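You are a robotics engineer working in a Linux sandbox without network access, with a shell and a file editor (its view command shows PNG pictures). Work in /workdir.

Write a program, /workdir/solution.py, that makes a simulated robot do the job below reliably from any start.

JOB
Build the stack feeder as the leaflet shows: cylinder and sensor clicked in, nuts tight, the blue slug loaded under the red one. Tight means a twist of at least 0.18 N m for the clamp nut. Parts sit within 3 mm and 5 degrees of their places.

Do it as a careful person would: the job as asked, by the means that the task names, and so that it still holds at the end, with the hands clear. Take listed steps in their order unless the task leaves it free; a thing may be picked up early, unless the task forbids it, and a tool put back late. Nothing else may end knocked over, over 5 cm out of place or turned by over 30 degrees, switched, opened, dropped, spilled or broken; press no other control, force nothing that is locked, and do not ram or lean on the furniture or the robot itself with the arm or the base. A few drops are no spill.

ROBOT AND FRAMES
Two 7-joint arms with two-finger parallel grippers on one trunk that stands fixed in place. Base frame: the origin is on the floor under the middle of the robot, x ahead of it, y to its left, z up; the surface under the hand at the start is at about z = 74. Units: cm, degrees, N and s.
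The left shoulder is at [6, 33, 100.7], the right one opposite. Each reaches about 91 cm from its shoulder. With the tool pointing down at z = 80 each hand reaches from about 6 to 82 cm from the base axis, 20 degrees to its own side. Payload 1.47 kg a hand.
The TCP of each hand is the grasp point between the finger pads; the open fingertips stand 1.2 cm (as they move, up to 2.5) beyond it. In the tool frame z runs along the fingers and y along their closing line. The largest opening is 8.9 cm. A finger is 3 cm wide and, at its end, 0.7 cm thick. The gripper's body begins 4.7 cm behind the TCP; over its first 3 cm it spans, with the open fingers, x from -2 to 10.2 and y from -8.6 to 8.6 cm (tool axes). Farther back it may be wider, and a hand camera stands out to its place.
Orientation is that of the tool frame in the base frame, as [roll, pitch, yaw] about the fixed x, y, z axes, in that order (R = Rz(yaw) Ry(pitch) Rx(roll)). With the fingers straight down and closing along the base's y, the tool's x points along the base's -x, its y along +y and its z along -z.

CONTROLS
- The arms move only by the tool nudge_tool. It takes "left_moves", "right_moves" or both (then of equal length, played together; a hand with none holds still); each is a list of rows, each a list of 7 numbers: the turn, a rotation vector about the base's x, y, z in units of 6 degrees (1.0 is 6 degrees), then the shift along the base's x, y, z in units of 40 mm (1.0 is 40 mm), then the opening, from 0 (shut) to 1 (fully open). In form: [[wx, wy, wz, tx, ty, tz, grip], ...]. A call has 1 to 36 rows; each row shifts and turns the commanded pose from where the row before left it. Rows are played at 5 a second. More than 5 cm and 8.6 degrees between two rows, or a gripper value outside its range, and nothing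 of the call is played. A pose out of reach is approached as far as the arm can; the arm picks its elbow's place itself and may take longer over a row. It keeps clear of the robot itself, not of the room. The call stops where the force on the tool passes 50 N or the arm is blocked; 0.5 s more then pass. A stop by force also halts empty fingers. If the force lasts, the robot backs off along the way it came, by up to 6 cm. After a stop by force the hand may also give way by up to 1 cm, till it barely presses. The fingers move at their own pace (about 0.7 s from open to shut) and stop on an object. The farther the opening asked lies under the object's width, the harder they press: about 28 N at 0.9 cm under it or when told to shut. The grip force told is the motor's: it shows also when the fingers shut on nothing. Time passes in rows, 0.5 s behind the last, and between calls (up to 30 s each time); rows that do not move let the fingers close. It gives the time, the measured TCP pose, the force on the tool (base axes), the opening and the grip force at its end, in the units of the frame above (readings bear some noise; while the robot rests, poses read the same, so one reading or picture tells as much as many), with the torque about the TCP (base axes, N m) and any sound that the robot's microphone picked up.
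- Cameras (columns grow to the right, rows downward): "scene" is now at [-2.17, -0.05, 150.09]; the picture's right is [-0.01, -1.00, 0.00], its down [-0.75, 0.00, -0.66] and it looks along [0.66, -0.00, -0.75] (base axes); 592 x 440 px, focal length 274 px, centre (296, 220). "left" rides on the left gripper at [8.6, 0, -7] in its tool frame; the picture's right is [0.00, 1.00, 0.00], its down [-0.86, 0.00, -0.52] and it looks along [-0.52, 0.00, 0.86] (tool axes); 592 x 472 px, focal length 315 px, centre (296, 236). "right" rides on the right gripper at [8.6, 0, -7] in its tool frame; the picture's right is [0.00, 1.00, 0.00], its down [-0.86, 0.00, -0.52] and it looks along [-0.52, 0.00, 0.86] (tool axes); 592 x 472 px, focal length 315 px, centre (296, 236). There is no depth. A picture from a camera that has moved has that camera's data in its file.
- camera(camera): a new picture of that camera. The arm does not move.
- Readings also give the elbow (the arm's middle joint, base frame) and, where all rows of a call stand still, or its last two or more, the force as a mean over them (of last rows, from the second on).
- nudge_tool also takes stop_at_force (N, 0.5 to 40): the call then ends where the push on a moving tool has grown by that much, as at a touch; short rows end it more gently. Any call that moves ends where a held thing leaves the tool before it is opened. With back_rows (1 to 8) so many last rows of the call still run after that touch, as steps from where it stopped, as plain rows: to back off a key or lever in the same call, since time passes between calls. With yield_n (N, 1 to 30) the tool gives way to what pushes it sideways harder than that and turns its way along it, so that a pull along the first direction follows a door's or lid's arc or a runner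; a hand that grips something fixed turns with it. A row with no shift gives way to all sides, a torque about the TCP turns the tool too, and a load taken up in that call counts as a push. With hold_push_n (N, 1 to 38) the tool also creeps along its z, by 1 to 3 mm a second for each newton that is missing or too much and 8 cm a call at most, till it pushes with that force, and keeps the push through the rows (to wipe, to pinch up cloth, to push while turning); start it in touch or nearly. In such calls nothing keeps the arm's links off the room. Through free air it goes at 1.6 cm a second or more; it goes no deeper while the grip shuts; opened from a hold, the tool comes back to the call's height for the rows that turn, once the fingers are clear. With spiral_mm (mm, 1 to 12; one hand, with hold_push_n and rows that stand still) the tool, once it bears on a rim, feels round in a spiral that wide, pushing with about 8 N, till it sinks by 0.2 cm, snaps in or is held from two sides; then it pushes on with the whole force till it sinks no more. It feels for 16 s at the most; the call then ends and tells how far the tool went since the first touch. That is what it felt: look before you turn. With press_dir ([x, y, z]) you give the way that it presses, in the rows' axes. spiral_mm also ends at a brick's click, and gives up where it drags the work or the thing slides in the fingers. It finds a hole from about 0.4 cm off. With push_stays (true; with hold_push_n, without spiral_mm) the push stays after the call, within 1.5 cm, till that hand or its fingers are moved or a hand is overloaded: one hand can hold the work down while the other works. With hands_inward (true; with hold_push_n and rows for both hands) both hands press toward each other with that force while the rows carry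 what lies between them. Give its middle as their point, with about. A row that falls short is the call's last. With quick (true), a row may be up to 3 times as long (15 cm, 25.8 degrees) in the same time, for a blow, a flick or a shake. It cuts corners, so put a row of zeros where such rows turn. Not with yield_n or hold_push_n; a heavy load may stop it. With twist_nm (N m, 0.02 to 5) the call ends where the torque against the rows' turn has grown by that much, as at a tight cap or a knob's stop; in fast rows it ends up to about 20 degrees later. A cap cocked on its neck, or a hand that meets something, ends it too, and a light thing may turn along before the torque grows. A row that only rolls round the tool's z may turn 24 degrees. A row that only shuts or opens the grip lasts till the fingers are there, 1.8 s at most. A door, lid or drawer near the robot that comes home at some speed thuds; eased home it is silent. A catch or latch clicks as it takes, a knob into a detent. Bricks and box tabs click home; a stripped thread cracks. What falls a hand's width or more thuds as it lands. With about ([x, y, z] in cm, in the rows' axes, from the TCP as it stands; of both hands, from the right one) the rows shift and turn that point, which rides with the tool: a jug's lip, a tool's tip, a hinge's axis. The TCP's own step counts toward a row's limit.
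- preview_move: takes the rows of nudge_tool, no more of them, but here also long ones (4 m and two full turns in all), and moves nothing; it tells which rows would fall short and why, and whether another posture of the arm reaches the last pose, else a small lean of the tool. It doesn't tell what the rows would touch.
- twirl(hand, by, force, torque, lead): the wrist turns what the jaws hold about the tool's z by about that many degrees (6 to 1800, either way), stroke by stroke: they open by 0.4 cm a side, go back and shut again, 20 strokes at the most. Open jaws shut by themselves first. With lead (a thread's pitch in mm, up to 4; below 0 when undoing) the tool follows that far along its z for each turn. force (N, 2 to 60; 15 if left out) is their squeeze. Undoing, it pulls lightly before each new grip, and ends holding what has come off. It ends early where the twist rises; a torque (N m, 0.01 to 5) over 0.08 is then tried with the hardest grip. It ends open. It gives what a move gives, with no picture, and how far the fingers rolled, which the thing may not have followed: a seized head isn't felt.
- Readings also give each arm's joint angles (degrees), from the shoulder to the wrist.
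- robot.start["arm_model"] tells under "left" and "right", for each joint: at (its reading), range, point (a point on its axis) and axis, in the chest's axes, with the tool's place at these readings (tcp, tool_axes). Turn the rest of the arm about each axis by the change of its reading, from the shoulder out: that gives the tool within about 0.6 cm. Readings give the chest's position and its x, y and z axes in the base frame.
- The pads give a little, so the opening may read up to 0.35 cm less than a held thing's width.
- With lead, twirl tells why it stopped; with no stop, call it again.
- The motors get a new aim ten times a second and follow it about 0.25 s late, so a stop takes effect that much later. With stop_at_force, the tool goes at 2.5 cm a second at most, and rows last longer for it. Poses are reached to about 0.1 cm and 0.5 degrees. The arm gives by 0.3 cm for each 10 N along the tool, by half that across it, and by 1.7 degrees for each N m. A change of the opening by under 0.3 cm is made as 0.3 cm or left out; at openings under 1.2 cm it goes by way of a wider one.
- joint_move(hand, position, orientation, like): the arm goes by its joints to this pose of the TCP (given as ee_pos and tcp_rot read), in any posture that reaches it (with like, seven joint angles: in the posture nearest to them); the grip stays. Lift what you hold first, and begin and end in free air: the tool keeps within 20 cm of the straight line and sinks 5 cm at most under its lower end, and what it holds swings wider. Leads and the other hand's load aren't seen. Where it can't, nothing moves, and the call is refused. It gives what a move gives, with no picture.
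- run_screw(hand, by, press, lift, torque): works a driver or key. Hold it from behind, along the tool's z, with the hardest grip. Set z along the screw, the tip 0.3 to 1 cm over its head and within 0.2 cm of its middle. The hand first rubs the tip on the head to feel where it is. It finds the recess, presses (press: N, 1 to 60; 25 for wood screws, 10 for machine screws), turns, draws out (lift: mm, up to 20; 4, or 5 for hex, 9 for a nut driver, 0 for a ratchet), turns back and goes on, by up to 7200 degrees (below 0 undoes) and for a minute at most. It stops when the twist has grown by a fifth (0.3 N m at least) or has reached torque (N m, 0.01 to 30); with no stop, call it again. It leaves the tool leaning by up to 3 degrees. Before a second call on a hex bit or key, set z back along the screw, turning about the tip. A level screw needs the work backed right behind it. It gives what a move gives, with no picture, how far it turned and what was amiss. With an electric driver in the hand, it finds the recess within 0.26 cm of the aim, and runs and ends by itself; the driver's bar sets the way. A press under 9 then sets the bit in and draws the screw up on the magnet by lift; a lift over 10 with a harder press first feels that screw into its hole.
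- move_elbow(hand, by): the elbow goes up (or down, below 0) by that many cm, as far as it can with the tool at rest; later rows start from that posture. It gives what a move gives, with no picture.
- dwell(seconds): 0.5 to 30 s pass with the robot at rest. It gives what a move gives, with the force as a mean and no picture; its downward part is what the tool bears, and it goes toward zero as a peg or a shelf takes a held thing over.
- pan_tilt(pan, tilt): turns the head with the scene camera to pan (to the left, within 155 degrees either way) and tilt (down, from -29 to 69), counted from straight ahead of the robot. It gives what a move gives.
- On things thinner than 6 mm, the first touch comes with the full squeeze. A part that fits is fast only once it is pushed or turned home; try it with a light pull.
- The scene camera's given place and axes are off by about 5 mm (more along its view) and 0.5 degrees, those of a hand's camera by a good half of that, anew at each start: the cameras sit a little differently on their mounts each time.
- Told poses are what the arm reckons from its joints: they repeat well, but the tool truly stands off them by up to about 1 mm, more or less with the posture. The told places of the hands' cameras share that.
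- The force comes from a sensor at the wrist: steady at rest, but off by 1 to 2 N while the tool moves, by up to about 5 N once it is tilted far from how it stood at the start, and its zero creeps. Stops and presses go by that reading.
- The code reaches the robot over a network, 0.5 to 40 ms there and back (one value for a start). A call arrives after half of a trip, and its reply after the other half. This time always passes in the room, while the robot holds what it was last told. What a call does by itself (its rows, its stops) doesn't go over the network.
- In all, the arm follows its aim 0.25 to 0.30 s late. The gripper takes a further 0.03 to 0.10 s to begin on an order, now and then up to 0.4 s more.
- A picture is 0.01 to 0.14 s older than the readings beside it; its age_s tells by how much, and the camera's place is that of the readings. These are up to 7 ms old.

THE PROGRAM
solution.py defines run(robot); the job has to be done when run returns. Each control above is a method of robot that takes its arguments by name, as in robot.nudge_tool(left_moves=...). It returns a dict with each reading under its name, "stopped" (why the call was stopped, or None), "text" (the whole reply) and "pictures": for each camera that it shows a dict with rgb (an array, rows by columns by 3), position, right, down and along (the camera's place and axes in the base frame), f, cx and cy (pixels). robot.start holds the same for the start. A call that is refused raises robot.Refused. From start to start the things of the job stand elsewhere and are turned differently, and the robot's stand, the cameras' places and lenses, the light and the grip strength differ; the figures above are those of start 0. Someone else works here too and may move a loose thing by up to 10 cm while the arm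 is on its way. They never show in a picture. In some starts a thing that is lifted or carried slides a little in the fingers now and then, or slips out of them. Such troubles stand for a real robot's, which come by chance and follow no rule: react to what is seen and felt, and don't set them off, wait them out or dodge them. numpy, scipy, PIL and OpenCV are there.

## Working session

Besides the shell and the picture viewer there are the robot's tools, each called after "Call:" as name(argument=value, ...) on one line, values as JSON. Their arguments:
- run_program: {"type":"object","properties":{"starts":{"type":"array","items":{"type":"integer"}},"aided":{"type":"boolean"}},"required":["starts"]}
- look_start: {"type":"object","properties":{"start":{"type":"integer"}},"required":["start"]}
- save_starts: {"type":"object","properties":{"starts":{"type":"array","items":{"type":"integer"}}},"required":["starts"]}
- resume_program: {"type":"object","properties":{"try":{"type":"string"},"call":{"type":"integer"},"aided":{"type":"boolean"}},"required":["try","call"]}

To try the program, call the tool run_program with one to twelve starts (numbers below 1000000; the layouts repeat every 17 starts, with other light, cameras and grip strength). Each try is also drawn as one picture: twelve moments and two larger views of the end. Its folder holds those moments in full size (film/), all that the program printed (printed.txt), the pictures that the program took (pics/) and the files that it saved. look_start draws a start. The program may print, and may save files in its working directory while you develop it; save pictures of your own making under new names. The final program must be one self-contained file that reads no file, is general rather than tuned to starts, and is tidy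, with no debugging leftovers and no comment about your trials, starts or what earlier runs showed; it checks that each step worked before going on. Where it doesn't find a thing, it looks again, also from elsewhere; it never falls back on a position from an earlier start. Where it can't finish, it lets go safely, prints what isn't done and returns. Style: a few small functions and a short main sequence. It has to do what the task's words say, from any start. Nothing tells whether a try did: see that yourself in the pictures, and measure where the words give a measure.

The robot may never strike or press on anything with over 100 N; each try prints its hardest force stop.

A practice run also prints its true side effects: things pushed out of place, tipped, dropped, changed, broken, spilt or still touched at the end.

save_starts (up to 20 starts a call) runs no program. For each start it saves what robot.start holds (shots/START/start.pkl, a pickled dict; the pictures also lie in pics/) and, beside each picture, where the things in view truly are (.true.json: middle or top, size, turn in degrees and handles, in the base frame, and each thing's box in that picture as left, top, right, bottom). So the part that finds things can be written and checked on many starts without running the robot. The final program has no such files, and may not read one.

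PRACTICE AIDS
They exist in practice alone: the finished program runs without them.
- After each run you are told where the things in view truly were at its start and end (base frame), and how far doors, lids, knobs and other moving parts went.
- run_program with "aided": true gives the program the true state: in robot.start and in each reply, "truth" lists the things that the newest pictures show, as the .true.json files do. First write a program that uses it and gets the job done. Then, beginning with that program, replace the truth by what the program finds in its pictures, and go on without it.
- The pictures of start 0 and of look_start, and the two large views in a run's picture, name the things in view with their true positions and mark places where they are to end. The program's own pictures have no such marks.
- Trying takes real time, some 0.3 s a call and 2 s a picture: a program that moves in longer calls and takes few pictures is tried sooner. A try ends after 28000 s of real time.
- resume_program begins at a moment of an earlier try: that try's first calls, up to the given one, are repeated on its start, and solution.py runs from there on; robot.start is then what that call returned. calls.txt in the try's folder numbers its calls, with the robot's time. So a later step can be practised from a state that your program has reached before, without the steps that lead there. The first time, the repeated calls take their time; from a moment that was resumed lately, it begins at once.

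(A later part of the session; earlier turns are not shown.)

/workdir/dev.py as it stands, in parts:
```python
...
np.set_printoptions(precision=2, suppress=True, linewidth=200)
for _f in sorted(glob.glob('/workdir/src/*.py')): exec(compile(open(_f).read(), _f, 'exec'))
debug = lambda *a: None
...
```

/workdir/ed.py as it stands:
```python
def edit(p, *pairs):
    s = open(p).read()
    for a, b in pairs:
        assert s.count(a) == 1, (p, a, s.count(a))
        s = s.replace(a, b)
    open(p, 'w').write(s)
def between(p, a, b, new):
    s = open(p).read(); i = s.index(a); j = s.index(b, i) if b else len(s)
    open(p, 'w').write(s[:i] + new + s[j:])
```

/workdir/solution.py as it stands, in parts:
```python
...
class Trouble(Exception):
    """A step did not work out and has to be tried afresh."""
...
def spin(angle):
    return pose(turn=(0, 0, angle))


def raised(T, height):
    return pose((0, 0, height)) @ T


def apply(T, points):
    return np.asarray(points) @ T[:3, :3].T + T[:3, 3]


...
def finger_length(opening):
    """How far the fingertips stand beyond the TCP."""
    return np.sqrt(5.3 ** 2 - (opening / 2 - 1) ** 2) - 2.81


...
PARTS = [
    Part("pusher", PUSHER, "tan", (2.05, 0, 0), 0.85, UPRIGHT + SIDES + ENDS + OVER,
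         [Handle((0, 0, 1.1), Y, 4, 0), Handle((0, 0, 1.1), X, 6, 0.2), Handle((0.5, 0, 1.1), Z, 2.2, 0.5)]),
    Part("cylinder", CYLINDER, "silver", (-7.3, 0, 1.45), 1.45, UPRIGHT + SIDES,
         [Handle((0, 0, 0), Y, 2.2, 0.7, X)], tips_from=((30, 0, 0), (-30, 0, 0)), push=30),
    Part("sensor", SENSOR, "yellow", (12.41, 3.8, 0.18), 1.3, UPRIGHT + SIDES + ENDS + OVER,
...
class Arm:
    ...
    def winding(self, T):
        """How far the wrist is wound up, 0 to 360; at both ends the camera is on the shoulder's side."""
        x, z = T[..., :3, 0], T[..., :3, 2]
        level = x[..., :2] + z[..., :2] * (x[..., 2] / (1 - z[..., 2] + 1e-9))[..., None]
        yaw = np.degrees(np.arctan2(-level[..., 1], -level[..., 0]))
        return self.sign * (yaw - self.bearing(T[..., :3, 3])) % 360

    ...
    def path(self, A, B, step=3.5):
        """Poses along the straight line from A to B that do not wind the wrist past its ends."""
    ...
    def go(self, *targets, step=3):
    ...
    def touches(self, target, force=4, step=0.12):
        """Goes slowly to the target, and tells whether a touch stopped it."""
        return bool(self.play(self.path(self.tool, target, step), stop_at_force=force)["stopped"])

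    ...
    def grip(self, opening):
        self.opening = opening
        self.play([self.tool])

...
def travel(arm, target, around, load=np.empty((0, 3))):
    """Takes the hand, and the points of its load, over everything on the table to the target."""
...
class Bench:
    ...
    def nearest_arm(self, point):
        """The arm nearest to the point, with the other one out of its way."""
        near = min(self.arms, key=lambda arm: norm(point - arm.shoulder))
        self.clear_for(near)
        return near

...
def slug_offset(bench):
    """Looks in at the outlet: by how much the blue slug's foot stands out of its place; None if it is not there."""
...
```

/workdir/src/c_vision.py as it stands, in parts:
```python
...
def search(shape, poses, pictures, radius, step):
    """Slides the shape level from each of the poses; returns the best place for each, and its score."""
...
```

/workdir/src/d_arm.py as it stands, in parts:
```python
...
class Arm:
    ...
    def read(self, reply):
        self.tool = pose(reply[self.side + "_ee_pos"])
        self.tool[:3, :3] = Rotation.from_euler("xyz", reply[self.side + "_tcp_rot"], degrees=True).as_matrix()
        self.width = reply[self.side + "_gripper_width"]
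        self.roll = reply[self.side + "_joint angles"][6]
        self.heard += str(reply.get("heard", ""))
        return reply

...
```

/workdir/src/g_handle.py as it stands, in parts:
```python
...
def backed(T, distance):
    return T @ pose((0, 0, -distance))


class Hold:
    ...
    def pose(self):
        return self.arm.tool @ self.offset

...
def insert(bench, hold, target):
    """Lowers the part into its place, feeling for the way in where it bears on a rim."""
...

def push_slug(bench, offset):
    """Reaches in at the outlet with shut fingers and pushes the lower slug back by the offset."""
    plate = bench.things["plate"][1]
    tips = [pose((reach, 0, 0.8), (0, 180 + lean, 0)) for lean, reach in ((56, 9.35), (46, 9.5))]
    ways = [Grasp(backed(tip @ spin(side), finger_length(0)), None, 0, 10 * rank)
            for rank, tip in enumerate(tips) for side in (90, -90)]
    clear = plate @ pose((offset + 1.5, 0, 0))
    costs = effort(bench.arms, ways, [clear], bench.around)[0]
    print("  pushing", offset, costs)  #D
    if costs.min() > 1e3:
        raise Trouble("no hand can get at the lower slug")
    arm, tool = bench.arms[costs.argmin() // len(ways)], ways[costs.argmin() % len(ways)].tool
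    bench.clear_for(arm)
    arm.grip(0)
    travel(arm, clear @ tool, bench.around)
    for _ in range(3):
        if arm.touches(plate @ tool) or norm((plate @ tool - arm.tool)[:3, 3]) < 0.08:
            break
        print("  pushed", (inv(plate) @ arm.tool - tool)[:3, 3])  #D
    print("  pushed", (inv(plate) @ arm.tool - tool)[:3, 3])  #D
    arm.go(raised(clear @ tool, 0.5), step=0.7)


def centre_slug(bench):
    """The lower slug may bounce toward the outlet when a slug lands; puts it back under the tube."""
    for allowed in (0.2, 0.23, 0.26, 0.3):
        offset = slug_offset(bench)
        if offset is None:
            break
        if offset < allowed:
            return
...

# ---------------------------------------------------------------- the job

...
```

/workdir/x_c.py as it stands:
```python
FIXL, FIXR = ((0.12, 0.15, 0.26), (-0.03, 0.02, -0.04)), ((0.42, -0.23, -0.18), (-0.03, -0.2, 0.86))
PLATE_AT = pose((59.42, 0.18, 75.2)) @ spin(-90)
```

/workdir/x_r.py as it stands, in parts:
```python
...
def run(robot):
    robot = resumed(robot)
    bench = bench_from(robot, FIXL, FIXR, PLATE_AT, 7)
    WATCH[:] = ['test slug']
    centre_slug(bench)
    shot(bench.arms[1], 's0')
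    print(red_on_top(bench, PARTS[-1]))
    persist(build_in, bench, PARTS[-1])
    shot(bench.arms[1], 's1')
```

```bash
cd /workdir && cat > /tmp/e.py <<'EOF'
import sys; sys.path.insert(0, '/workdir')
from ed import *
between('src/g_handle.py', 'def push_slug(bench, offset):', '# ---------------------------------------------------------------- the job', '''def push_slug(bench, offset):
    """Reaches in at the outlet with shut fingers and pushes the lower slug back by the offset."""
    plate = bench.things["plate"][1]
    arm = bench.nearest_arm(apply(plate, 45 * X))
    tips = [plate @ pose((9.35, 0, 0.8), (0, 235, 0)) @ spin(side) for side in (90, -90)]
    pushed = backed(min(tips, key=lambda T: abs(arm.winding(T) - 180)), finger_length(0))
    clear = pose(plate[:3, 0] * (offset + 1.5)) @ pushed
    arm.grip(0)
    travel(arm, clear, bench.around)
    for _ in range(3):
        if arm.touches(pushed) or norm((pushed - arm.tool)[:3, 3]) < 0.08:
            break
        print("  pushed", (inv(plate) @ (arm.tool - pushed))[:3, 3])  #D
    print("  pushed", (inv(plate) @ (arm.tool - pushed))[:3, 3])  #D
    arm.go(raised(clear, 0.5), step=0.7)


def centre_slug(bench, allowed):
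    """The lower slug may bounce toward the outlet when a slug lands; puts it back under the tube."""
    for pushes in range(4):
        offset = slug_offset(bench)
        if offset is None:
            break
        if offset < allowed + 0.03 * pushes:
            return
        push_slug(bench, offset)
    raise Trouble("the lower slug does not stay under the tube")


''')
edit('src/g_handle.py', ("        centre_slug(bench)\n", "        centre_slug(bench, 0.2 if part is PARTS[-1] else 0.8)\n"))
edit('x_r.py', ("    centre_slug(bench)\n", "    centre_slug(bench, 0.8)\n"))
EOF
python /tmp/e.py; cat src/*.py x_dev.py x_c.py x_r.py > solution.py
```

```text
(no output)
```

Call:
resume_program(try="020_start53", call=438, aided=true)

```text
start 53: the program ran to its end; ended at 1197 s after 57 calls; force stops 0; side effects: none; picture: runs/029_start53/film.png
truly, at the start (base frame, cm): feed pusher middle [50.8, 35.0, 75.1], turned -2.0 degrees; tube bridge middle [69.1, -34.2, 76.3], turned -89.0 degrees; stack tube middle [49.7, -22.4, 79.0], turned -177.0 degrees; test slug middle [47.1, 0.9, 75.2], turned -62.0 degrees; test slug middle [41.5, -23.3, 75.2], turned 24.0 degrees; feed cylinder middle [45.9, 14.3, 75.3], turned 44.0 degrees; light sensor middle [37.5, 24.0, 74.8], turned -176.0 degrees; clamp nut middle [39.6, -6.5, 75.5], turned 35.0 degrees; clamp nut middle [73.1, -16.8, 75.5], turned 35.0 degrees
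truly, at the end (base frame, cm): feed pusher middle [59.6, -1.8, 76.3], turned -90.0 degrees; tube bridge middle [59.5, -7.0, 77.5], turned -90.0 degrees; stack tube middle [59.5, -7.0, 83.7], turned -170.0 degrees; test slug middle [59.6, -6.9, 76.4], turned -79.0 degrees; feed cylinder middle [59.5, 5.9, 77.2], turned -90.0 degrees; light sensor middle [63.3, -12.2, 77.4], turned -90.0 degrees; clamp nut middle [63.7, -7.0, 80.2], turned 4.0 degrees; clamp nut middle [55.3, -7.0, 80.2], turned 53.0 degrees; leaflet middle [91.3, -0.9, 87.3], turned -87.0 degrees; camera tray middle [56.5, -54.5, 75.7], turned -90.0 degrees
0.0, -210.0]
  in hand [-0.01 -0.03  0.  ] [-0.   0.1 -0. ] 0.65 truth [ 0.01 -0.05  0.02] tilt 0/0
  base [-0.06  0.09  0.09] [ 0.   -0.    0.04] 0.7 miss [-0.03  0.01 -1.14] [-0.1  0.1  0. ]
    [34 t=1152.6 nudge_tool {'stop_at_force': 4}] right joints allow a turn about the tool's z of: [170.0, -210.0]
  lowered [ 0.01 -0.02  0.06]
    [35 t=1153.5 nudge_tool ] right joints allow a turn about the tool's z of: [170.0, -210.0] | heard: thud
    [36 t=1155.3 nudge_tool ] right joints allow a turn about the tool's z of: [170.0, -210.0]
    [37 t=1157.0 nudge_tool ] right joints allow a turn about the tool's z of: [170.0, -210.0]
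    [38 t=1157.7 nudge_tool {'stop_at_force': 8}] right joints allow a turn about the tool's z of: [170.0, -210.0]
  in tube [ 0.05 -0.1  -0.46] 0.96 [0.81 0.41 0.45]
    [41 t=1162.9 nudge_tool ] right joints allow a turn about the tool's z of: [60.0, -320.0]
    [42 t=1167.1 nudge_tool {'stop_at_force': 8}] right joints allow a turn about the tool's z of: [60.0, -320.0]
  outlet 0.22 0.1 [0.3  0.3  0.3  0.28 0.27 0.22 0.14 0.12 0.11 0.09 0.09 0.08 0.08 0.07]
    [45 t=1169.5 nudge_tool ] right joints allow a turn about the tool's z of: [60.0, -320.0]
    [46 t=1173.5 nudge_tool ] right joints allow a turn about the tool's z of: [200.0, -220.0]
    [47 t=1180.2 nudge_tool {'stop_at_force': 8}] right joints allow a turn about the tool's z of: [220.0, -200.0]
    [48 t=1183.7 nudge_tool {'stop_at_force': 4}] right joints allow a turn about the tool's z of: [220.0, -200.0]
  pushed [ 0.04 -0.   -0.1 ]
    [49 t=1184.5 nudge_tool {'stop_at_force': 4}] right joints allow a turn about the tool's z of: [220.0, -200.0]
  pushed [ 0.06 -0.01 -0.08]
    [50 t=1185.2 nudge_tool {'stop_at_force': 4}] right joints allow a turn about the tool's z of: [220.0, -200.0]
  pushed [ 0.06 -0.   -0.08]
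  pushed [ 0.06 -0.   -0.08]
    [51 t=1186.5 nudge_tool ] right joints allow a turn about the tool's z of: [220.0, -200.0]
    [52 t=1187.2 nudge_tool {'stop_at_force': 8}] right joints allow a turn about the tool's z of: [220.0, -200.0]
    [53 t=1191.6 nudge_tool ] right joints allow a turn about the tool's z of: [60.0, -320.0]
    [54 t=1195.7 nudge_tool {'stop_at_force': 8}] right joints allow a turn about the tool's z of: [60.0, -320.0]
  outlet -0.08 0.092 [0.29 0.28 0.27 0.24 0.17 0.13 0.11 0.11 0.11 0.1  0.09 0.08 0.07 0.07]
s1 [ 59.45 -15.84  84.  ] [0.1 0.  0. ] 8.85 [('test slug', [59.6, -6.9, 76.4], 0), ('test slug', [59.5, -6.9, 78.9], 0)]
```

```bash
cd /workdir && sed -i 's/pose((9.35, 0, 0.8), (0, 235, 0))/pose((9.43, 0, 0.8), (0, 235, 0))/' src/g_handle.py && cat src/*.py x_dev.py > solution.py && cat >> x_dev.py <<'EOF'
    print('\n'.join(['.' * 150] * 14))
EOF
cat src/*.py x_dev.py > solution.py; tail -5 solution.py; nproc
```

```text
main = run
def run(robot):
    try: main(Spy(robot))
    except Exception: print(traceback.format_exc())
    print('\n'.join(['.' * 150] * 14))
2
```

Call:
run_program(starts=[55,56,57,58,59,60], aided=true)

```text
start 55: the program ran to its end; ended at 1171 s after 467 calls; force stops 0; side effects: none; picture: runs/030_start55/film.png
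truly, at the start (base frame, cm): feed pusher middle [50.4, 34.8, 75.1], turned 80.0 degrees; tube bridge middle [52.6, -22.0, 76.3], turned -124.0 degrees; stack tube middle [70.8, -31.9, 79.0], turned -166.0 degrees; test slug middle [42.1, 9.2, 75.2], turned -137.0 degrees; test slug middle [40.2, -28.1, 75.2], turned -131.0 degrees; feed cylinder middle [56.0, 23.9, 75.3], turned 168.0 degrees; light sensor middle [46.1, 17.1, 74.8], turned -20.0 degrees; clamp nut middle [38.9, 20.1, 75.5], turned -13.0 degrees; clamp nut middle [40.1, -1.0, 75.5], turned -86.0 degrees
truly, at the end (base frame, cm): feed pusher middle [59.5, -1.8, 76.3], turned -90.0 degrees; tube bridge middle [59.5, -6.9, 77.5], turned -90.0 degrees; stack tube middle [59.5, -7.0, 83.7], turned -138.0 degrees; test slug middle [59.5, -7.0, 76.4], turned -164.0 degrees; test slug middle [59.5, -7.0, 78.9], turned -115.0 degrees; feed cylinder middle [59.5, 5.9, 77.2], turned -90.0 degrees; light sensor middle [63.3, -12.2, 77.4], turned -90.0 degrees; clamp nut middle [55.3, -7.0, 80.2], turned -64.0 degrees; camera tray middle [56.5, -54.5, 75.7], turned -90.0 degrees
nts allow a turn about the tool's z of: [60.0, -320.0]
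    [463 t=1161.0 nudge_tool {'stop_at_force': 8}] right joints allow a turn about the tool's z of: [60.0, -320.0]
  outlet -0.04 0.043 [0.26 0.25 0.25 0.23 0.2  0.17 0.16 0.14 0.13 0.12 0.11 0.11 0.1  0.1 ]
The stack feeder is built.
    [466 t=1166.1 nudge_tool ] right joints allow a turn about the tool's z of: [150.0, -360.0]
......................................................................................................................................................
......................................................................................................................................................
......................................................................................................................................................
......................................................................................................................................................
......................................................................................................................................................
......................................................................................................................................................
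......................................................................................................................................................
......................................................................................................................................................
......................................................................................................................................................
......................................................................................................................................................
......................................................................................................................................................
......................................................................................................................................................
......................................................................................................................................................
......................................................................................................................................................

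start 56: the program ran to its end; ended at 1402 s after 565 calls; force stops 0; side effects: none; picture: runs/030_start56/film.png
truly, at the start (base frame, cm): feed pusher middle [46.2, 34.0, 75.1], turned -66.0 degrees; tube bridge middle [47.4, 1.8, 76.3], turned 82.0 degrees; stack tube middle [57.4, -26.3, 79.0], turned -54.0 degrees; test slug middle [77.6, 11.4, 75.2], turned -42.0 degrees; test slug middle [58.8, -9.3, 75.2], turned 20.0 degrees; feed cylinder middle [61.6, 32.8, 75.3], turned -131.0 degrees; light sensor middle [54.0, 14.6, 74.8], turned 147.0 degrees; clamp nut middle [50.0, -13.0, 75.5], turned -171.0 degrees; clamp nut middle [45.2, -6.2, 75.5], turned -134.0 degrees
truly, at the end (base frame, cm): feed pusher middle [64.5, 8.2, 76.3], turned -90.0 degrees; tube bridge middle [64.5, 3.0, 77.5], turned 91.0 degrees; stack tube middle [64.5, 3.0, 83.7], turned -35.0 degrees; test slug middle [64.5, 3.1, 78.9], turned 10.0 degrees; feed cylinder middle [64.5, 15.9, 77.2], turned -90.0 degrees; light sensor middle [68.3, -2.2, 77.4], turned -90.0 degrees; clamp nut middle [60.3, 3.0, 80.2], turned 151.0 degrees; clamp nut middle [68.7, 3.0, 80.2], turned -141.0 degrees; camera tray middle [61.5, -44.5, 75.7], turned -90.0 degrees
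ints allow a turn about the tool's z of: [60.0, -310.0]
    [561 t=1391.5 nudge_tool {'stop_at_force': 8}] right joints allow a turn about the tool's z of: [60.0, -320.0]
  outlet -0.1 0.058 [0.24 0.24 0.23 0.21 0.16 0.15 0.14 0.13 0.12 0.11 0.11 0.1  0.09 0.09]
The stack feeder is built.
    [564 t=1397.1 nudge_tool ] right joints allow a turn about the tool's z of: [140.0, -360.0]
......................................................................................................................................................
......................................................................................................................................................
......................................................................................................................................................
......................................................................................................................................................
......................................................................................................................................................
......................................................................................................................................................
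......................................................................................................................................................
......................................................................................................................................................
......................................................................................................................................................
......................................................................................................................................................
......................................................................................................................................................
......................................................................................................................................................
......................................................................................................................................................
......................................................................................................................................................

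start 57: the program ran to its end; ended at 1448 s after 600 calls; force stops 0; side effects: none; picture: runs/030_start57/film.png
truly, at the start (base frame, cm): feed pusher middle [47.8, 14.8, 75.1], turned 72.0 degrees; tube bridge middle [49.6, -9.1, 76.3], turned -17.0 degrees; stack tube middle [68.0, -21.0, 79.0], turned 114.0 degrees; test slug middle [56.9, -32.3, 75.2], turned -169.0 degrees; test slug middle [64.2, -30.1, 75.2], turned -27.0 degrees; feed cylinder middle [69.4, 24.6, 75.3], turned 2.0 degrees; light sensor middle [68.7, 38.8, 74.8], turned 133.0 degrees; clamp nut middle [51.0, -18.8, 75.5], turned 144.0 degrees; clamp nut middle [61.0, -19.5, 75.5], turned 114.0 degrees
truly, at the end (base frame, cm): feed pusher middle [64.5, -1.8, 76.3], turned -90.0 degrees; tube bridge middle [64.6, -7.0, 77.5], turned -90.0 degrees; stack tube middle [64.6, -7.0, 83.7], turned 129.0 degrees; feed cylinder middle [64.5, 5.9, 77.2], turned -90.0 degrees; light sensor middle [68.3, -12.2, 77.4], turned -90.0 degrees; clamp nut middle [60.3, -7.0, 80.2], turned 116.0 degrees; camera tray middle [61.5, -54.5, 75.7], turned -90.0 degrees
ints allow a turn about the tool's z of: [80.0, -300.0]
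    [596 t=1437.4 nudge_tool {'stop_at_force': 8}] right joints allow a turn about the tool's z of: [90.0, -310.0]
  outlet -0.1 0.073 [0.28 0.27 0.27 0.25 0.19 0.16 0.15 0.14 0.13 0.12 0.11 0.1  0.09 0.1 ]
The stack feeder is built.
    [599 t=1442.9 nudge_tool ] right joints allow a turn about the tool's z of: [150.0, -360.0]
......................................................................................................................................................
......................................................................................................................................................
......................................................................................................................................................
......................................................................................................................................................
......................................................................................................................................................
......................................................................................................................................................
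......................................................................................................................................................
......................................................................................................................................................
......................................................................................................................................................
......................................................................................................................................................
......................................................................................................................................................
......................................................................................................................................................
......................................................................................................................................................
......................................................................................................................................................

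start 58: the program ran to its end; ended at 1209 s after 482 calls; force stops 0; side effects: none; picture: runs/030_start58/film.png
truly, at the start (base frame, cm): feed pusher middle [44.6, 11.5, 75.1], turned -35.0 degrees; tube bridge middle [53.7, -15.4, 76.3], turned -51.0 degrees; stack tube middle [65.2, -14.7, 79.0], turned -28.0 degrees; test slug middle [46.5, -2.6, 75.2], turned 111.0 degrees; test slug middle [40.3, 19.2, 75.2], turned -70.0 degrees; feed cylinder middle [57.0, 31.2, 75.3], turned 17.0 degrees; light sensor middle [46.7, 24.3, 74.8], turned -44.0 degrees; clamp nut middle [66.6, -7.7, 75.5], turned 68.0 degrees; clamp nut middle [39.8, -16.5, 75.5], turned -158.0 degrees; camera tray middle [56.5, -44.5, 75.7], turned -90.0 degrees
truly, at the end (base frame, cm): feed pusher middle [59.5, 8.1, 76.3], turned -90.0 degrees; tube bridge middle [59.6, 3.0, 77.5], turned -90.0 degrees; stack tube middle [59.5, 3.0, 83.7], turned -34.0 degrees; test slug middle [59.6, 3.0, 78.9], turned -79.0 degrees; feed cylinder middle [59.5, 15.9, 77.2], turned -90.0 degrees; light sensor middle [63.3, -2.2, 77.4], turned -90.0 degrees; clamp nut middle [55.3, 3.0, 80.2], turned 3.0 degrees; clamp nut middle [63.7, 3.0, 80.2], turned -150.0 degrees; camera tray middle [56.5, -44.5, 75.7], turned -90.0 degrees
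nudge_tool ] left joints allow a turn about the tool's z of: [260.0, -260.0]
    [478 t=1198.7 nudge_tool ] right joints allow a turn about the tool's z of: [50.0, -320.0]
  outlet 0.1 0.078 [0.26 0.26 0.25 0.24 0.21 0.15 0.12 0.11 0.11 0.1  0.09 0.09 0.09 0.08]
The stack feeder is built.
    [481 t=1204.1 nudge_tool ] right joints allow a turn about the tool's z of: [140.0, -360.0]
......................................................................................................................................................
......................................................................................................................................................
......................................................................................................................................................
......................................................................................................................................................
......................................................................................................................................................
......................................................................................................................................................
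......................................................................................................................................................
......................................................................................................................................................
......................................................................................................................................................
......................................................................................................................................................
......................................................................................................................................................
......................................................................................................................................................
......................................................................................................................................................
......................................................................................................................................................

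start 59: the program ran to its end; ended at 1226 s after 493 calls; force stops 0; side effects: none; picture: runs/030_start59/film.png
truly, at the start (base frame, cm): feed pusher middle [48.7, 12.1, 75.1], turned -153.0 degrees; tube bridge middle [60.5, -24.9, 76.3], turned 102.0 degrees; stack tube middle [49.2, -18.5, 79.0], turned 94.0 degrees; test slug middle [47.8, -26.5, 75.2], turned -56.0 degrees; test slug middle [48.4, -6.4, 75.2], turned 159.0 degrees; feed cylinder middle [72.7, 21.0, 75.3], turned 50.0 degrees; light sensor middle [48.8, 5.3, 74.8], turned 39.0 degrees; clamp nut middle [54.4, 1.5, 75.5], turned -30.0 degrees; clamp nut middle [71.1, -19.0, 75.5], turned -24.0 degrees
truly, at the end (base frame, cm): feed pusher middle [64.5, -1.8, 76.3], turned -91.0 degrees; tube bridge middle [64.5, -6.9, 77.5], turned 90.0 degrees; stack tube middle [64.5, -6.9, 83.7], turned 87.0 degrees; test slug middle [64.5, -6.8, 78.9], turned 154.0 degrees; feed cylinder middle [64.5, 5.9, 77.3], turned -90.0 degrees; light sensor middle [68.3, -12.2, 77.4], turned -90.0 degrees; clamp nut middle [68.7, -7.0, 80.2], turned -64.0 degrees; clamp nut middle [60.3, -7.0, 80.2], turned -35.0 degrees; camera tray middle [61.5, -54.5, 75.7], turned -90.0 degrees
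oints allow a turn about the tool's z of: [80.0, -300.0]
    [489 t=1216.3 nudge_tool {'stop_at_force': 8}] right joints allow a turn about the tool's z of: [90.0, -310.0]
  outlet 0.0 0.059 [0.26 0.26 0.25 0.23 0.2  0.16 0.15 0.14 0.13 0.13 0.12 0.11 0.11 0.1 ]
The stack feeder is built.
    [492 t=1221.5 nudge_tool ] right joints allow a turn about the tool's z of: [150.0, -360.0]
......................................................................................................................................................
......................................................................................................................................................
......................................................................................................................................................
......................................................................................................................................................
......................................................................................................................................................
......................................................................................................................................................
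......................................................................................................................................................
......................................................................................................................................................
......................................................................................................................................................
......................................................................................................................................................
......................................................................................................................................................
......................................................................................................................................................
......................................................................................................................................................
......................................................................................................................................................

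start 60: the program ran to its end; ended at 57 s after 31 calls; force stops 0; side effects: none; picture: runs/030_start60/film.png
truly, at the start (base frame, cm): feed pusher middle [73.5, 28.5, 75.1], turned -45.0 degrees; tube bridge middle [62.6, -12.7, 76.3], turned 20.0 degrees; stack tube middle [75.0, -14.6, 79.0], turned 125.0 degrees; test slug middle [53.6, 12.2, 75.2], turned -94.0 degrees; test slug middle [53.8, 0.2, 75.2], turned 65.0 degrees; feed cylinder middle [59.1, 42.0, 75.3], turned 169.0 degrees; light sensor middle [46.9, 17.8, 74.8], turned 128.0 degrees; clamp nut middle [57.8, 29.2, 75.5], turned 95.0 degrees; clamp nut middle [75.5, -7.1, 75.5], turned 84.0 degrees; camera tray middle [61.5, -44.5, 75.7], turned -90.0 degrees
truly, at the end (base frame, cm): feed pusher middle [73.5, 28.5, 75.1], turned -45.0 degrees; tube bridge middle [62.6, -12.7, 76.3], turned 20.0 degrees; stack tube middle [75.0, -14.6, 79.0], turned 125.0 degrees; test slug middle [53.6, 12.2, 75.2], turned -94.0 degrees; test slug middle [53.8, 0.2, 75.2], turned 65.0 degrees; feed cylinder middle [59.1, 42.0, 75.3], turned 169.0 degrees; light sensor middle [46.9, 17.8, 74.8], turned 128.0 degrees; clamp nut middle [57.8, 29.2, 75.5], turned 95.0 degrees; clamp nut middle [75.5, -7.1, 75.5], turned 84.0 degrees; camera tray middle [61.5, -44.5, 75.7], turned -90.0 degrees
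=46.8 nudge_tool ] right joints allow a turn about the tool's z of: [140.0, -220.0]
    [27 t=51.2 nudge_tool ] right joints allow a turn about the tool's z of: [40.0, -320.0]
    REFUSED [30] joint_move it found no way there; nothing moved
Not done: pusher, cylinder, sensor, bridge, near nut, far nut, tube, blue slug, red slug. With the pusher: it found no way there; nothing moved.
......................................................................................................................................................
......................................................................................................................................................
......................................................................................................................................................
......................................................................................................................................................
......................................................................................................................................................
......................................................................................................................................................
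......................................................................................................................................................
......................................................................................................................................................
......................................................................................................................................................
......................................................................................................................................................
......................................................................................................................................................
......................................................................................................................................................
......................................................................................................................................................
......................................................................................................................................................
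```

```bash
cd /workdir && sed -i '$ d' x_dev.py && cat >> x_dev.py <<'EOF'
    print(' ' * 2400 + '.')
EOF
cat > sum.py <<'EOF'
import sys, glob, re
import numpy as np
num = lambda s: np.array(s.split(), float)
for d in sorted(sum((glob.glob(f'runs/{a}*') for a in sys.argv[1:]), [])):
    L = open(d + '/printed.txt').read().split('\n'); part = ''; out = []
    for l in L:
        if l.startswith('====='): part = l[6:].split(' [')[0]
        flag = False
        if l.startswith(('TROUBLE', 'Not done', 'The stack', 'Traceback', '    REFUSED')) or 'passed its limit' in l or 'blocked' in l: flag = True
        if m := re.match(r'recognised .* ([\d.]+) \[([^\[]*)\]$', l): flag = float(m[1]) < 0.62 or num(m[2]).max() < 0.45
        if m := re.match(r'  before grasp \[(.*?)\] \[(.*?)\] ([\d.]+)', l): flag = float(m[3]) < 0.55 or abs(num(m[1])).max() > 0.3 or abs(num(m[2])).max() > 2
        if m := re.match(r'  sits \[(.*?)\] \[(.*?)\] ([\d.]+) \[(.*?)\]', l): flag = float(m[3]) < 0.58 or np.hypot(*num(m[1])[:2]) > 0.17 or num(m[1])[2] > 0.16 or np.linalg.norm(num(m[2])) > 3 or num(m[4]).max() < 0.4
        if m := re.match(r'  in hand \[(.*?)\] \[(.*?)\] ([\d.]+)', l):
            t = re.search(r'truth \[(.*?)\] tilt (\d+)/(\d+)', l)
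            flag = 'SLID' in l or float(m[3]) < 0.5 or bool(t and (abs(num(t[1])[:2]).max() > 0.3 or abs(int(t[2]) - int(t[3])) > 2))
        if m := re.match(r'  base \[(.*?)\] \[(.*?)\] ([\d.]+)', l): flag = float(m[3]) < 0.55 or abs(num(m[1])).max() > 0.3
        if m := re.match(r'  set down \[(.*?)\]', l): flag = abs(num(m[1])).max() > 0.25
        if l.startswith('  pressed') and part not in ('cylinder', 'sensor'): flag = True
        if m := re.match(r'  pressed \[(.*?)\]', l): flag = flag or num(m[1])[2] > 0.15
        if l.startswith('  outlet'): l = l.split(' [')[0]; flag = float(l.split()[1]) > 0.15 or float(l.split()[2]) < 0.05
        if l.startswith('  pushed'): flag = True
        if m := re.match(r'  in tube \[(.*?)\] ([\d.]+) \[(.*?)\]', l): flag = float(m[2]) < 0.7 or abs(num(m[1])[2] + .5) > 0.6 or num(m[3])[0] < 1.45 * num(m[3])[2]
        if 'twirl ]' in l and 'stopped' in l and 'torque asked' not in l: flag = True
        if 'out of reach' in l: flag = True
        if l.startswith('plan') and ' False ' in l and part not in ('cylinder', 'sensor'): flag = True
        if flag: out.append(f'  {part[:8]:8s} ' + re.sub(r' +', ' ', re.sub(r'(left|right) joints allow[^|]*\|?|; the commanded pose.*|, approached as far as the arm can', '', l))[:170])
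    print(d, 'plans', sum(l.startswith('plan') for l in L)); print('\n'.join(out[:45]))
EOF
python sum.py 030
```

```text
runs/030_start55 plans 12
  pusher    before grasp [-0.05 -0.05 0. ] [-0. -0. 0.3] 0.09 truth [-7.74 0.4 -0. ] tilt 0/0
  pusher   TROUBLE it has been moved [44]
  bridge    pressed [ 0.03 -0.04 -0.08]
  red slug  outlet -0.04 0.043
  red slug The stack feeder is built.
runs/030_start56 plans 14
  cylinder TROUBLE stopped in row 10 (left hand): the held thing left the tool
  cylinder  before grasp [-0.06 0.04 -0. ] [ 0. -0. -1.2] 0.08 truth [7.97 3.23 0.03] tilt 0/0
  cylinder TROUBLE it has been moved [130]
  cylinder recognised cylinder [46.63 28.38 75.84] [47.71 28.44 75.3 ] [-0. 0. 32.] 0.25 [0.31 0.14]
  cylinder recognised cylinder [46.63 28.38 75.84] [53.92 32.41 75.3 ] [ -32. 108. -108.] 0.47 [0.85 0.49]
  cylinder recognised cylinder [46.63 28.38 75.84] [53.8 32.46 75.46] [ 28. -109. -108.] 0.42 [0.81 0.61]
  cylinder TROUBLE stopped in row 3 (left hand): the held thing left the tool
  sensor    pressed [0.07 0.01 0.17]
  sensor    in hand [0.07 0.03 0. ] [ 0. 0.2 -0. ] 0.47 SLID [ 0.13 0.03 -0.06] [-0.2 2.8 0. ] 0.75 truth [-0.17 -0.17 -0.19] tilt 4/3
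  sensor    [272 t=524.2 nudge_tool {'hold_push_n': 25, 'spiral_mm': 3}] left hand out of reach: row 8 (row 8: the arm is stretched; short by 0.0 cm and 0.0 degrees) | the left tool
  sensor    pressed [ 0.11 -0.09 0.19]
  bridge    pressed [ 0.15 -0.03 -0.09]
  blue slu  outlet 0.16 0.069
  blue slu  outlet 0.16 0.063
  red slug  outlet 0.12 0.039
  red slug TROUBLE the lower slug does not stay under the tube [539]
  red slug  outlet 0.2 0.061
  red slug  pushed [ 0.11 -0.02 -0.06]
  red slug  pushed [ 0.08 -0.07 -0.08]
  red slug  pushed [ 0.01 -0.05 -0.1 ]
  red slug The stack feeder is built.
runs/030_start57 plans 16
  cylinder  in hand [ 0.02 -0.08 0.06] [-0. 0.1 0.1] 0.56 truth [ 0.14 0. -0.01] tilt 27/30
  sensor    before grasp [ 0.03 -0.02 0. ] [-0. 0. -0.5] 0.13 truth [-6.94 -2.52 -0.02] tilt 90/90
  sensor   TROUBLE it has been moved [151]
  sensor   TROUBLE stopped in row 11 (right hand): the held thing left the tool
  sensor   recognised sensor [61.44 -5.8 81.07] [59.26 -6.18 74.04] [-0. -0. 90.] 0.42 [0. 0.]
  sensor    pressed [-0. 0.04 0.16]
  bridge    pressed [ 0.01 -0.01 -0.01]
  tube      in hand [-0.03 -0.08 0.02] [-0. -0.2 -0. ] 0.42 SLID [-0.04 -0.07 1.94] [ 0. -0.3 -0. ] 0.67 truth [-0.17 -0.07 -0.07] tilt 1/0
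  tube     TROUBLE the right hand met something [478]
  red slug  outlet 0.2 0.058
  red slug  pushed [ 0.06 0.02 -0.04]
  red slug The stack feeder is built.
runs/030_start58 plans 12
  cylinder TROUBLE stopped in row 4 (left hand): the held thing left the tool
  tube      in hand [0.08 0.04 0.06] [-0.1 0.2 0. ] 0.47 SLID [0.09 0.02 0.78] [-0. 0.8 -0. ] 0.62 truth [ 0.01 -0.16 0. ] tilt 1/1
  red slug The stack feeder is built.
runs/030_start59 plans 12
  far nut   pressed [ 0.04 -0.03 0.69]
  blue slu  outlet 0.22 0.062
  blue slu  outlet 0.22 0.058
  red slug  outlet 0.3 0.059
  red slug  pushed [ 0.07 0. -0.02]
  red slug The stack feeder is built.
runs/030_start60 plans 0
            REFUSED [30] joint_move it found no way there; nothing moved
           Not done: pusher, cylinder, sensor, bridge, near nut, far nut, tube, blue slug, red slug. With the pusher: it found no way there; nothing moved.
```

```bash
cd /workdir && for d in runs/013* runs/014* runs/020* runs/030_start5*; do echo $d; awk '/^=====/{p=$2} (p=="cylinder"||p=="sensor") && (/hold_push_n/||/^  pressed/||/^  sits/||/^  lowered/||/snap/){print p, $0}' $d/printed.txt | sed -E 's/(left|right) joints allow[^|]*\|?//; s/ +/ /g; s/nudge_tool|the (left|right) tool went since the first touch:|\(left hand\)|\(right hand\)|hold_push_n|spiral_mm//g; s/it sank and bears again, or is held from two sides/sank/; s/; the commanded.*//' | cut -c1-150 | awk '{printf "%s%s", ($2=="lowered"&&NR>1?"\n":" "), $0} END{print ""}' | sed -E 's/ (cylinder|sensor)//g' | cut -c1-260; done
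```

```text
runs/013_start34
 lowered [0.09 0. 1.02] [141 t=272.3  {'': 30, '': 2}]  [-0.05, -0.09, -1.1] | heard: snap | stopped in row 8 : sank pressed [ 0.03 -0.05 -0.08] sits [0.01 0. 0.02] [ 0.2 -0.6 -0.2] 0.77 [np.float64(0.75), np.float64(0.81)]
sensor lowered [-0.01 -0.06 0.26] [205 t=406.8  {'': 25, '': 2}]  [-0.1, -0.11, -0.13] | heard: snap | stopped in row 8 : sank pressed [ 0.04 -0.07 -0. ] sits [-0.03 0.06 0.16] [ 0.3 0.3 -0.3] 0.67 [np.float64(0.6), np.float64(0.85)]
runs/013_start52
 lowered [0.03 0.05 0.16] [118 t=231.1  {'': 30, '': 2}]  [-0.09, 0.0, -0.25] | heard: snap | stopped in row 8 : sank pressed [ 0.01 0.04 -0.1 ] sits [ 0.03 -0. -0.03] [ 0. -0.6 0. ] 0.77 [np.float64(0.77), np.float64(0.81)] sits [-0. 0.1 -0.35] [-2.4 -0. 0.7]
sensor lowered [-0.06 -0.01 1.19] [308 t=643.9  {'': 25, '': 2}]  [-0.11, 0.01, -1.15] | heard: snap | stopped in row 8 : sank pressed [-0.11 0.04 -0.03] sits [ 0.02 -0.03 0.17] [-0.9 -0.4 0.5] 0.74 [np.float64(0.6), np.float64(0.57)]
runs/014_start50
 lowered [ 0.03 -0.03 0.16] [126 t=263.6  {'': 30, '': 2}]  [-0.06, 0.03, -0.16] | heard: snap | stopped in row 8 : sank pressed [ 0.02 -0.02 -0.01] sits [0.02 0.02 0.03] [ 0.3 -1.1 0. ] 0.73 [0.77 0.82]
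sensor lowered [0.12 0.03 0.14] [213 t=442.6  {'': 25, '': 2}]  [-0.12, -0.06, -0.12] | heard: snap | stopped in row 8 : sank pressed [0.12 0.04 0.01] sits [-0.01 0.08 0.05] [ 1. -0.3 1.5] 0.67 [0.8 0.59]
runs/020_start53
 lowered [0.05 0.05 0.65] [120 t=235.7  {'': 30, '': 2}]  [-0.02, -0.03, -0.52] | stopped in row 8 : sank pressed [ 0.05 -0.08 0.13]
cylinder lowered [0.04 0.03 0.51] [130 t=255.2  {'': 30, '': 3}]  [0.03, -0.02, -0.09] | stopped in row 8 : sank pressed [0.08 0. 0.38]
cylinder lowered [ 0. -0. 1.03] [140 t=269.0  {'': 30, '': 4}]  [0.03, 0.07, -0.94] | heard: snap | stopped in row 8 : sank pressed [ 0.08 -0.06 -0.05] sits [0.03 0.02 0.01] [-0.2 -1. -0.1] 0.78 [0.66 0.78]
sensor lowered [-0.01 -0.04 1.21] [234 t=455.5  {'': 25, '': 2}]  [-0.11, 0.0, -0.13] | heard: snap | stopped in row 8 : sank pressed [-0.01 -0.04 0.08] sits [-0.02 -0. 0.07] [-0. -0.3 1.2] 0.75 [0.79 0.61]
runs/020_start54
 lowered [ 0.14 -0.03 0.94] [184 t=391.3  {'': 30, '': 2}]  [-0.14, 0.06, -0.62] | stopped in row 8 : sank pressed [0.08 0.01 0.05] sits [ 0.04 -0.03 0.12] [-0.1 -0.6 -0. ] 0.78 [0.77 0.8 ]
sensor lowered [ 0.05 -0. 0.17] [287 t=606.2  {'': 25, '': 2}]  [-0.07, -0.02, -0.12] | heard: snap | stopped in row 8 : sank pressed [ 0.07 -0.04 0.02] sits [ 0.01 -0.01 0.05] [-0.5 -0.3 1.3] 0.74 [0.74 0.62]
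runs/020_start69
 lowered [ 0.06 -0.07 0.6 ] [146 t=310.5  {'': 30, '': 2}]  [0.02, 0.12, -0.72] | heard: snap | stopped in row 8 : sank pressed [ 0.02 0. -0.16] sits [0.02 0. 0.02] [-0.3 -0.5 -0.2] 0.77 [0.78 0.74]
sensor lowered [0.06 0.06 0.19] [309 t=631.4  {'': 25, '': 2}]  [-0.11, -0.04, -0.13] | heard: snap | stopped in row 8 : sank pressed [0.1 0.05 0.05] sits [-0.02 0.02 0.06] [-0.1 -0.4 1. ] 0.74 [0.69 0.62]
runs/030_start55
 lowered [-0.02 -0.06 0.93] [140 t=264.7  {'': 30, '': 2}]  [-0.04, -0.01, -0.15] | heard: snap | stopped in row 8 : sank pressed [ 0. -0.04 0.01] sits [0.01 0.03 0.05] [ 0.3 -0.4 0.1] 0.76 [0.7 0.78]
sensor lowered [0.06 0.02 0.14] [208 t=401.5  {'': 25, '': 2}]  [-0.1, 0.06, -0.12] | heard: snap | stopped in row 8 : sank pressed [0.03 0.01 0.03] sits [0.03 0.04 0.01] [ 0.5 -0.4 1. ] 0.72 [0.59 0.76]
runs/030_start56
 lowered [ 0. -0.03 0.2 ] [188 t=368.9  {'': 30, '': 2}]  [-0.03, 0.04, -0.14] | heard: snap | stopped in row 8 : sank pressed [ 0.05 -0.01 0.04] sits [0.01 0.03 0.04] [-0.1 -0.4 -0.4] 0.69 [0.79 0.71]
sensor lowered [0.01 0.03 1.27] [252 t=500.1  {'': 25, '': 2}]  [-0.04, 0.02, -0.01] pressed [0.07 0.01 0.17]
sensor lowered [ 0.05 -0.07 1.31] [272 t=524.2  {'': 25, '': 3}] left hand out of reach, approached as far as the arm can: row 8 (row 8: the arm is stretched; short by 0.0 cm an pressed [ 0.11 -0.09 0.19] sits [0.04 0.03 0.03] [ 0.6 -0.8 0.2] 0.7 [0.52 0.83]
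runs/030_start57
 lowered [-0.02 0.01 1.01] [126 t=240.5  {'': 30, '': 2}]  [-0.08, 0.03, -0.15] | heard: snap | stopped in row 8 : sank pressed [-0.02 0.05 -0.04] sits [0.02 0.01 0.01] [-0.1 -0.4 -0. ] 0.77 [0.74 0.72]
sensor lowered [-0.01 0.03 0.17] [291 t=599.5  {'': 25, '': 2}]  [-0.01, -0.02, 0.0] pressed [-0. 0.04 0.16]
sensor lowered [-0.01 0.03 1.37] [304 t=614.1  {'': 25, '': 3}]  [-0.05, -0.08, -1.19] | heard: snap | stopped in row 8 : sank pressed [-0.09 0. 0.13] sits [-0.04 0.02 0.1 ] [ 0.2 -0.8 0.7] 0.66 [0.58 0.66]
runs/030_start58
 lowered [ 0.05 -0.03 1.03] [148 t=264.7  {'': 30, '': 2}]  [-0.03, 0.05, -1.02] | heard: snap | stopped in row 8 : sank pressed [-0.01 0.02 0.02] sits [0.01 0.02 0.05] [ 0.3 -1. -0.2] 0.75 [0.8 0.75]
sensor lowered [ 0.03 -0.02 0.17] [217 t=408.0  {'': 25, '': 2}]  [-0.07, -0.04, -0.12] | heard: snap | stopped in row 8 : sank pressed [ 0.08 -0.01 0.03] sits [-0.12 0.1 -0.01] [1.2 1.8 1.2] 0.62 [0.81 0.62]
runs/030_start59
 lowered [ 0.03 -0.06 0.99] [154 t=299.4  {'': 30, '': 2}]  [0.01, 0.1, -0.89] | stopped in row 8 : sank pressed [-0. 0.02 0.09] sits [ 0.04 -0.01 0.15] [ 0. 0.1 -0.1] 0.76 [0.81 0.62]
sensor lowered [ 0.07 -0. 0.18] [222 t=443.1  {'': 25, '': 2}]  [-0.13, -0.03, -0.12] | heard: snap | stopped in row 8 : sank pressed [ 0.03 -0.01 0.04] sits [-0.02 0.03 0.03] [ 0.4 -0.1 0.8] 0.77 [0.7 0.49]
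```

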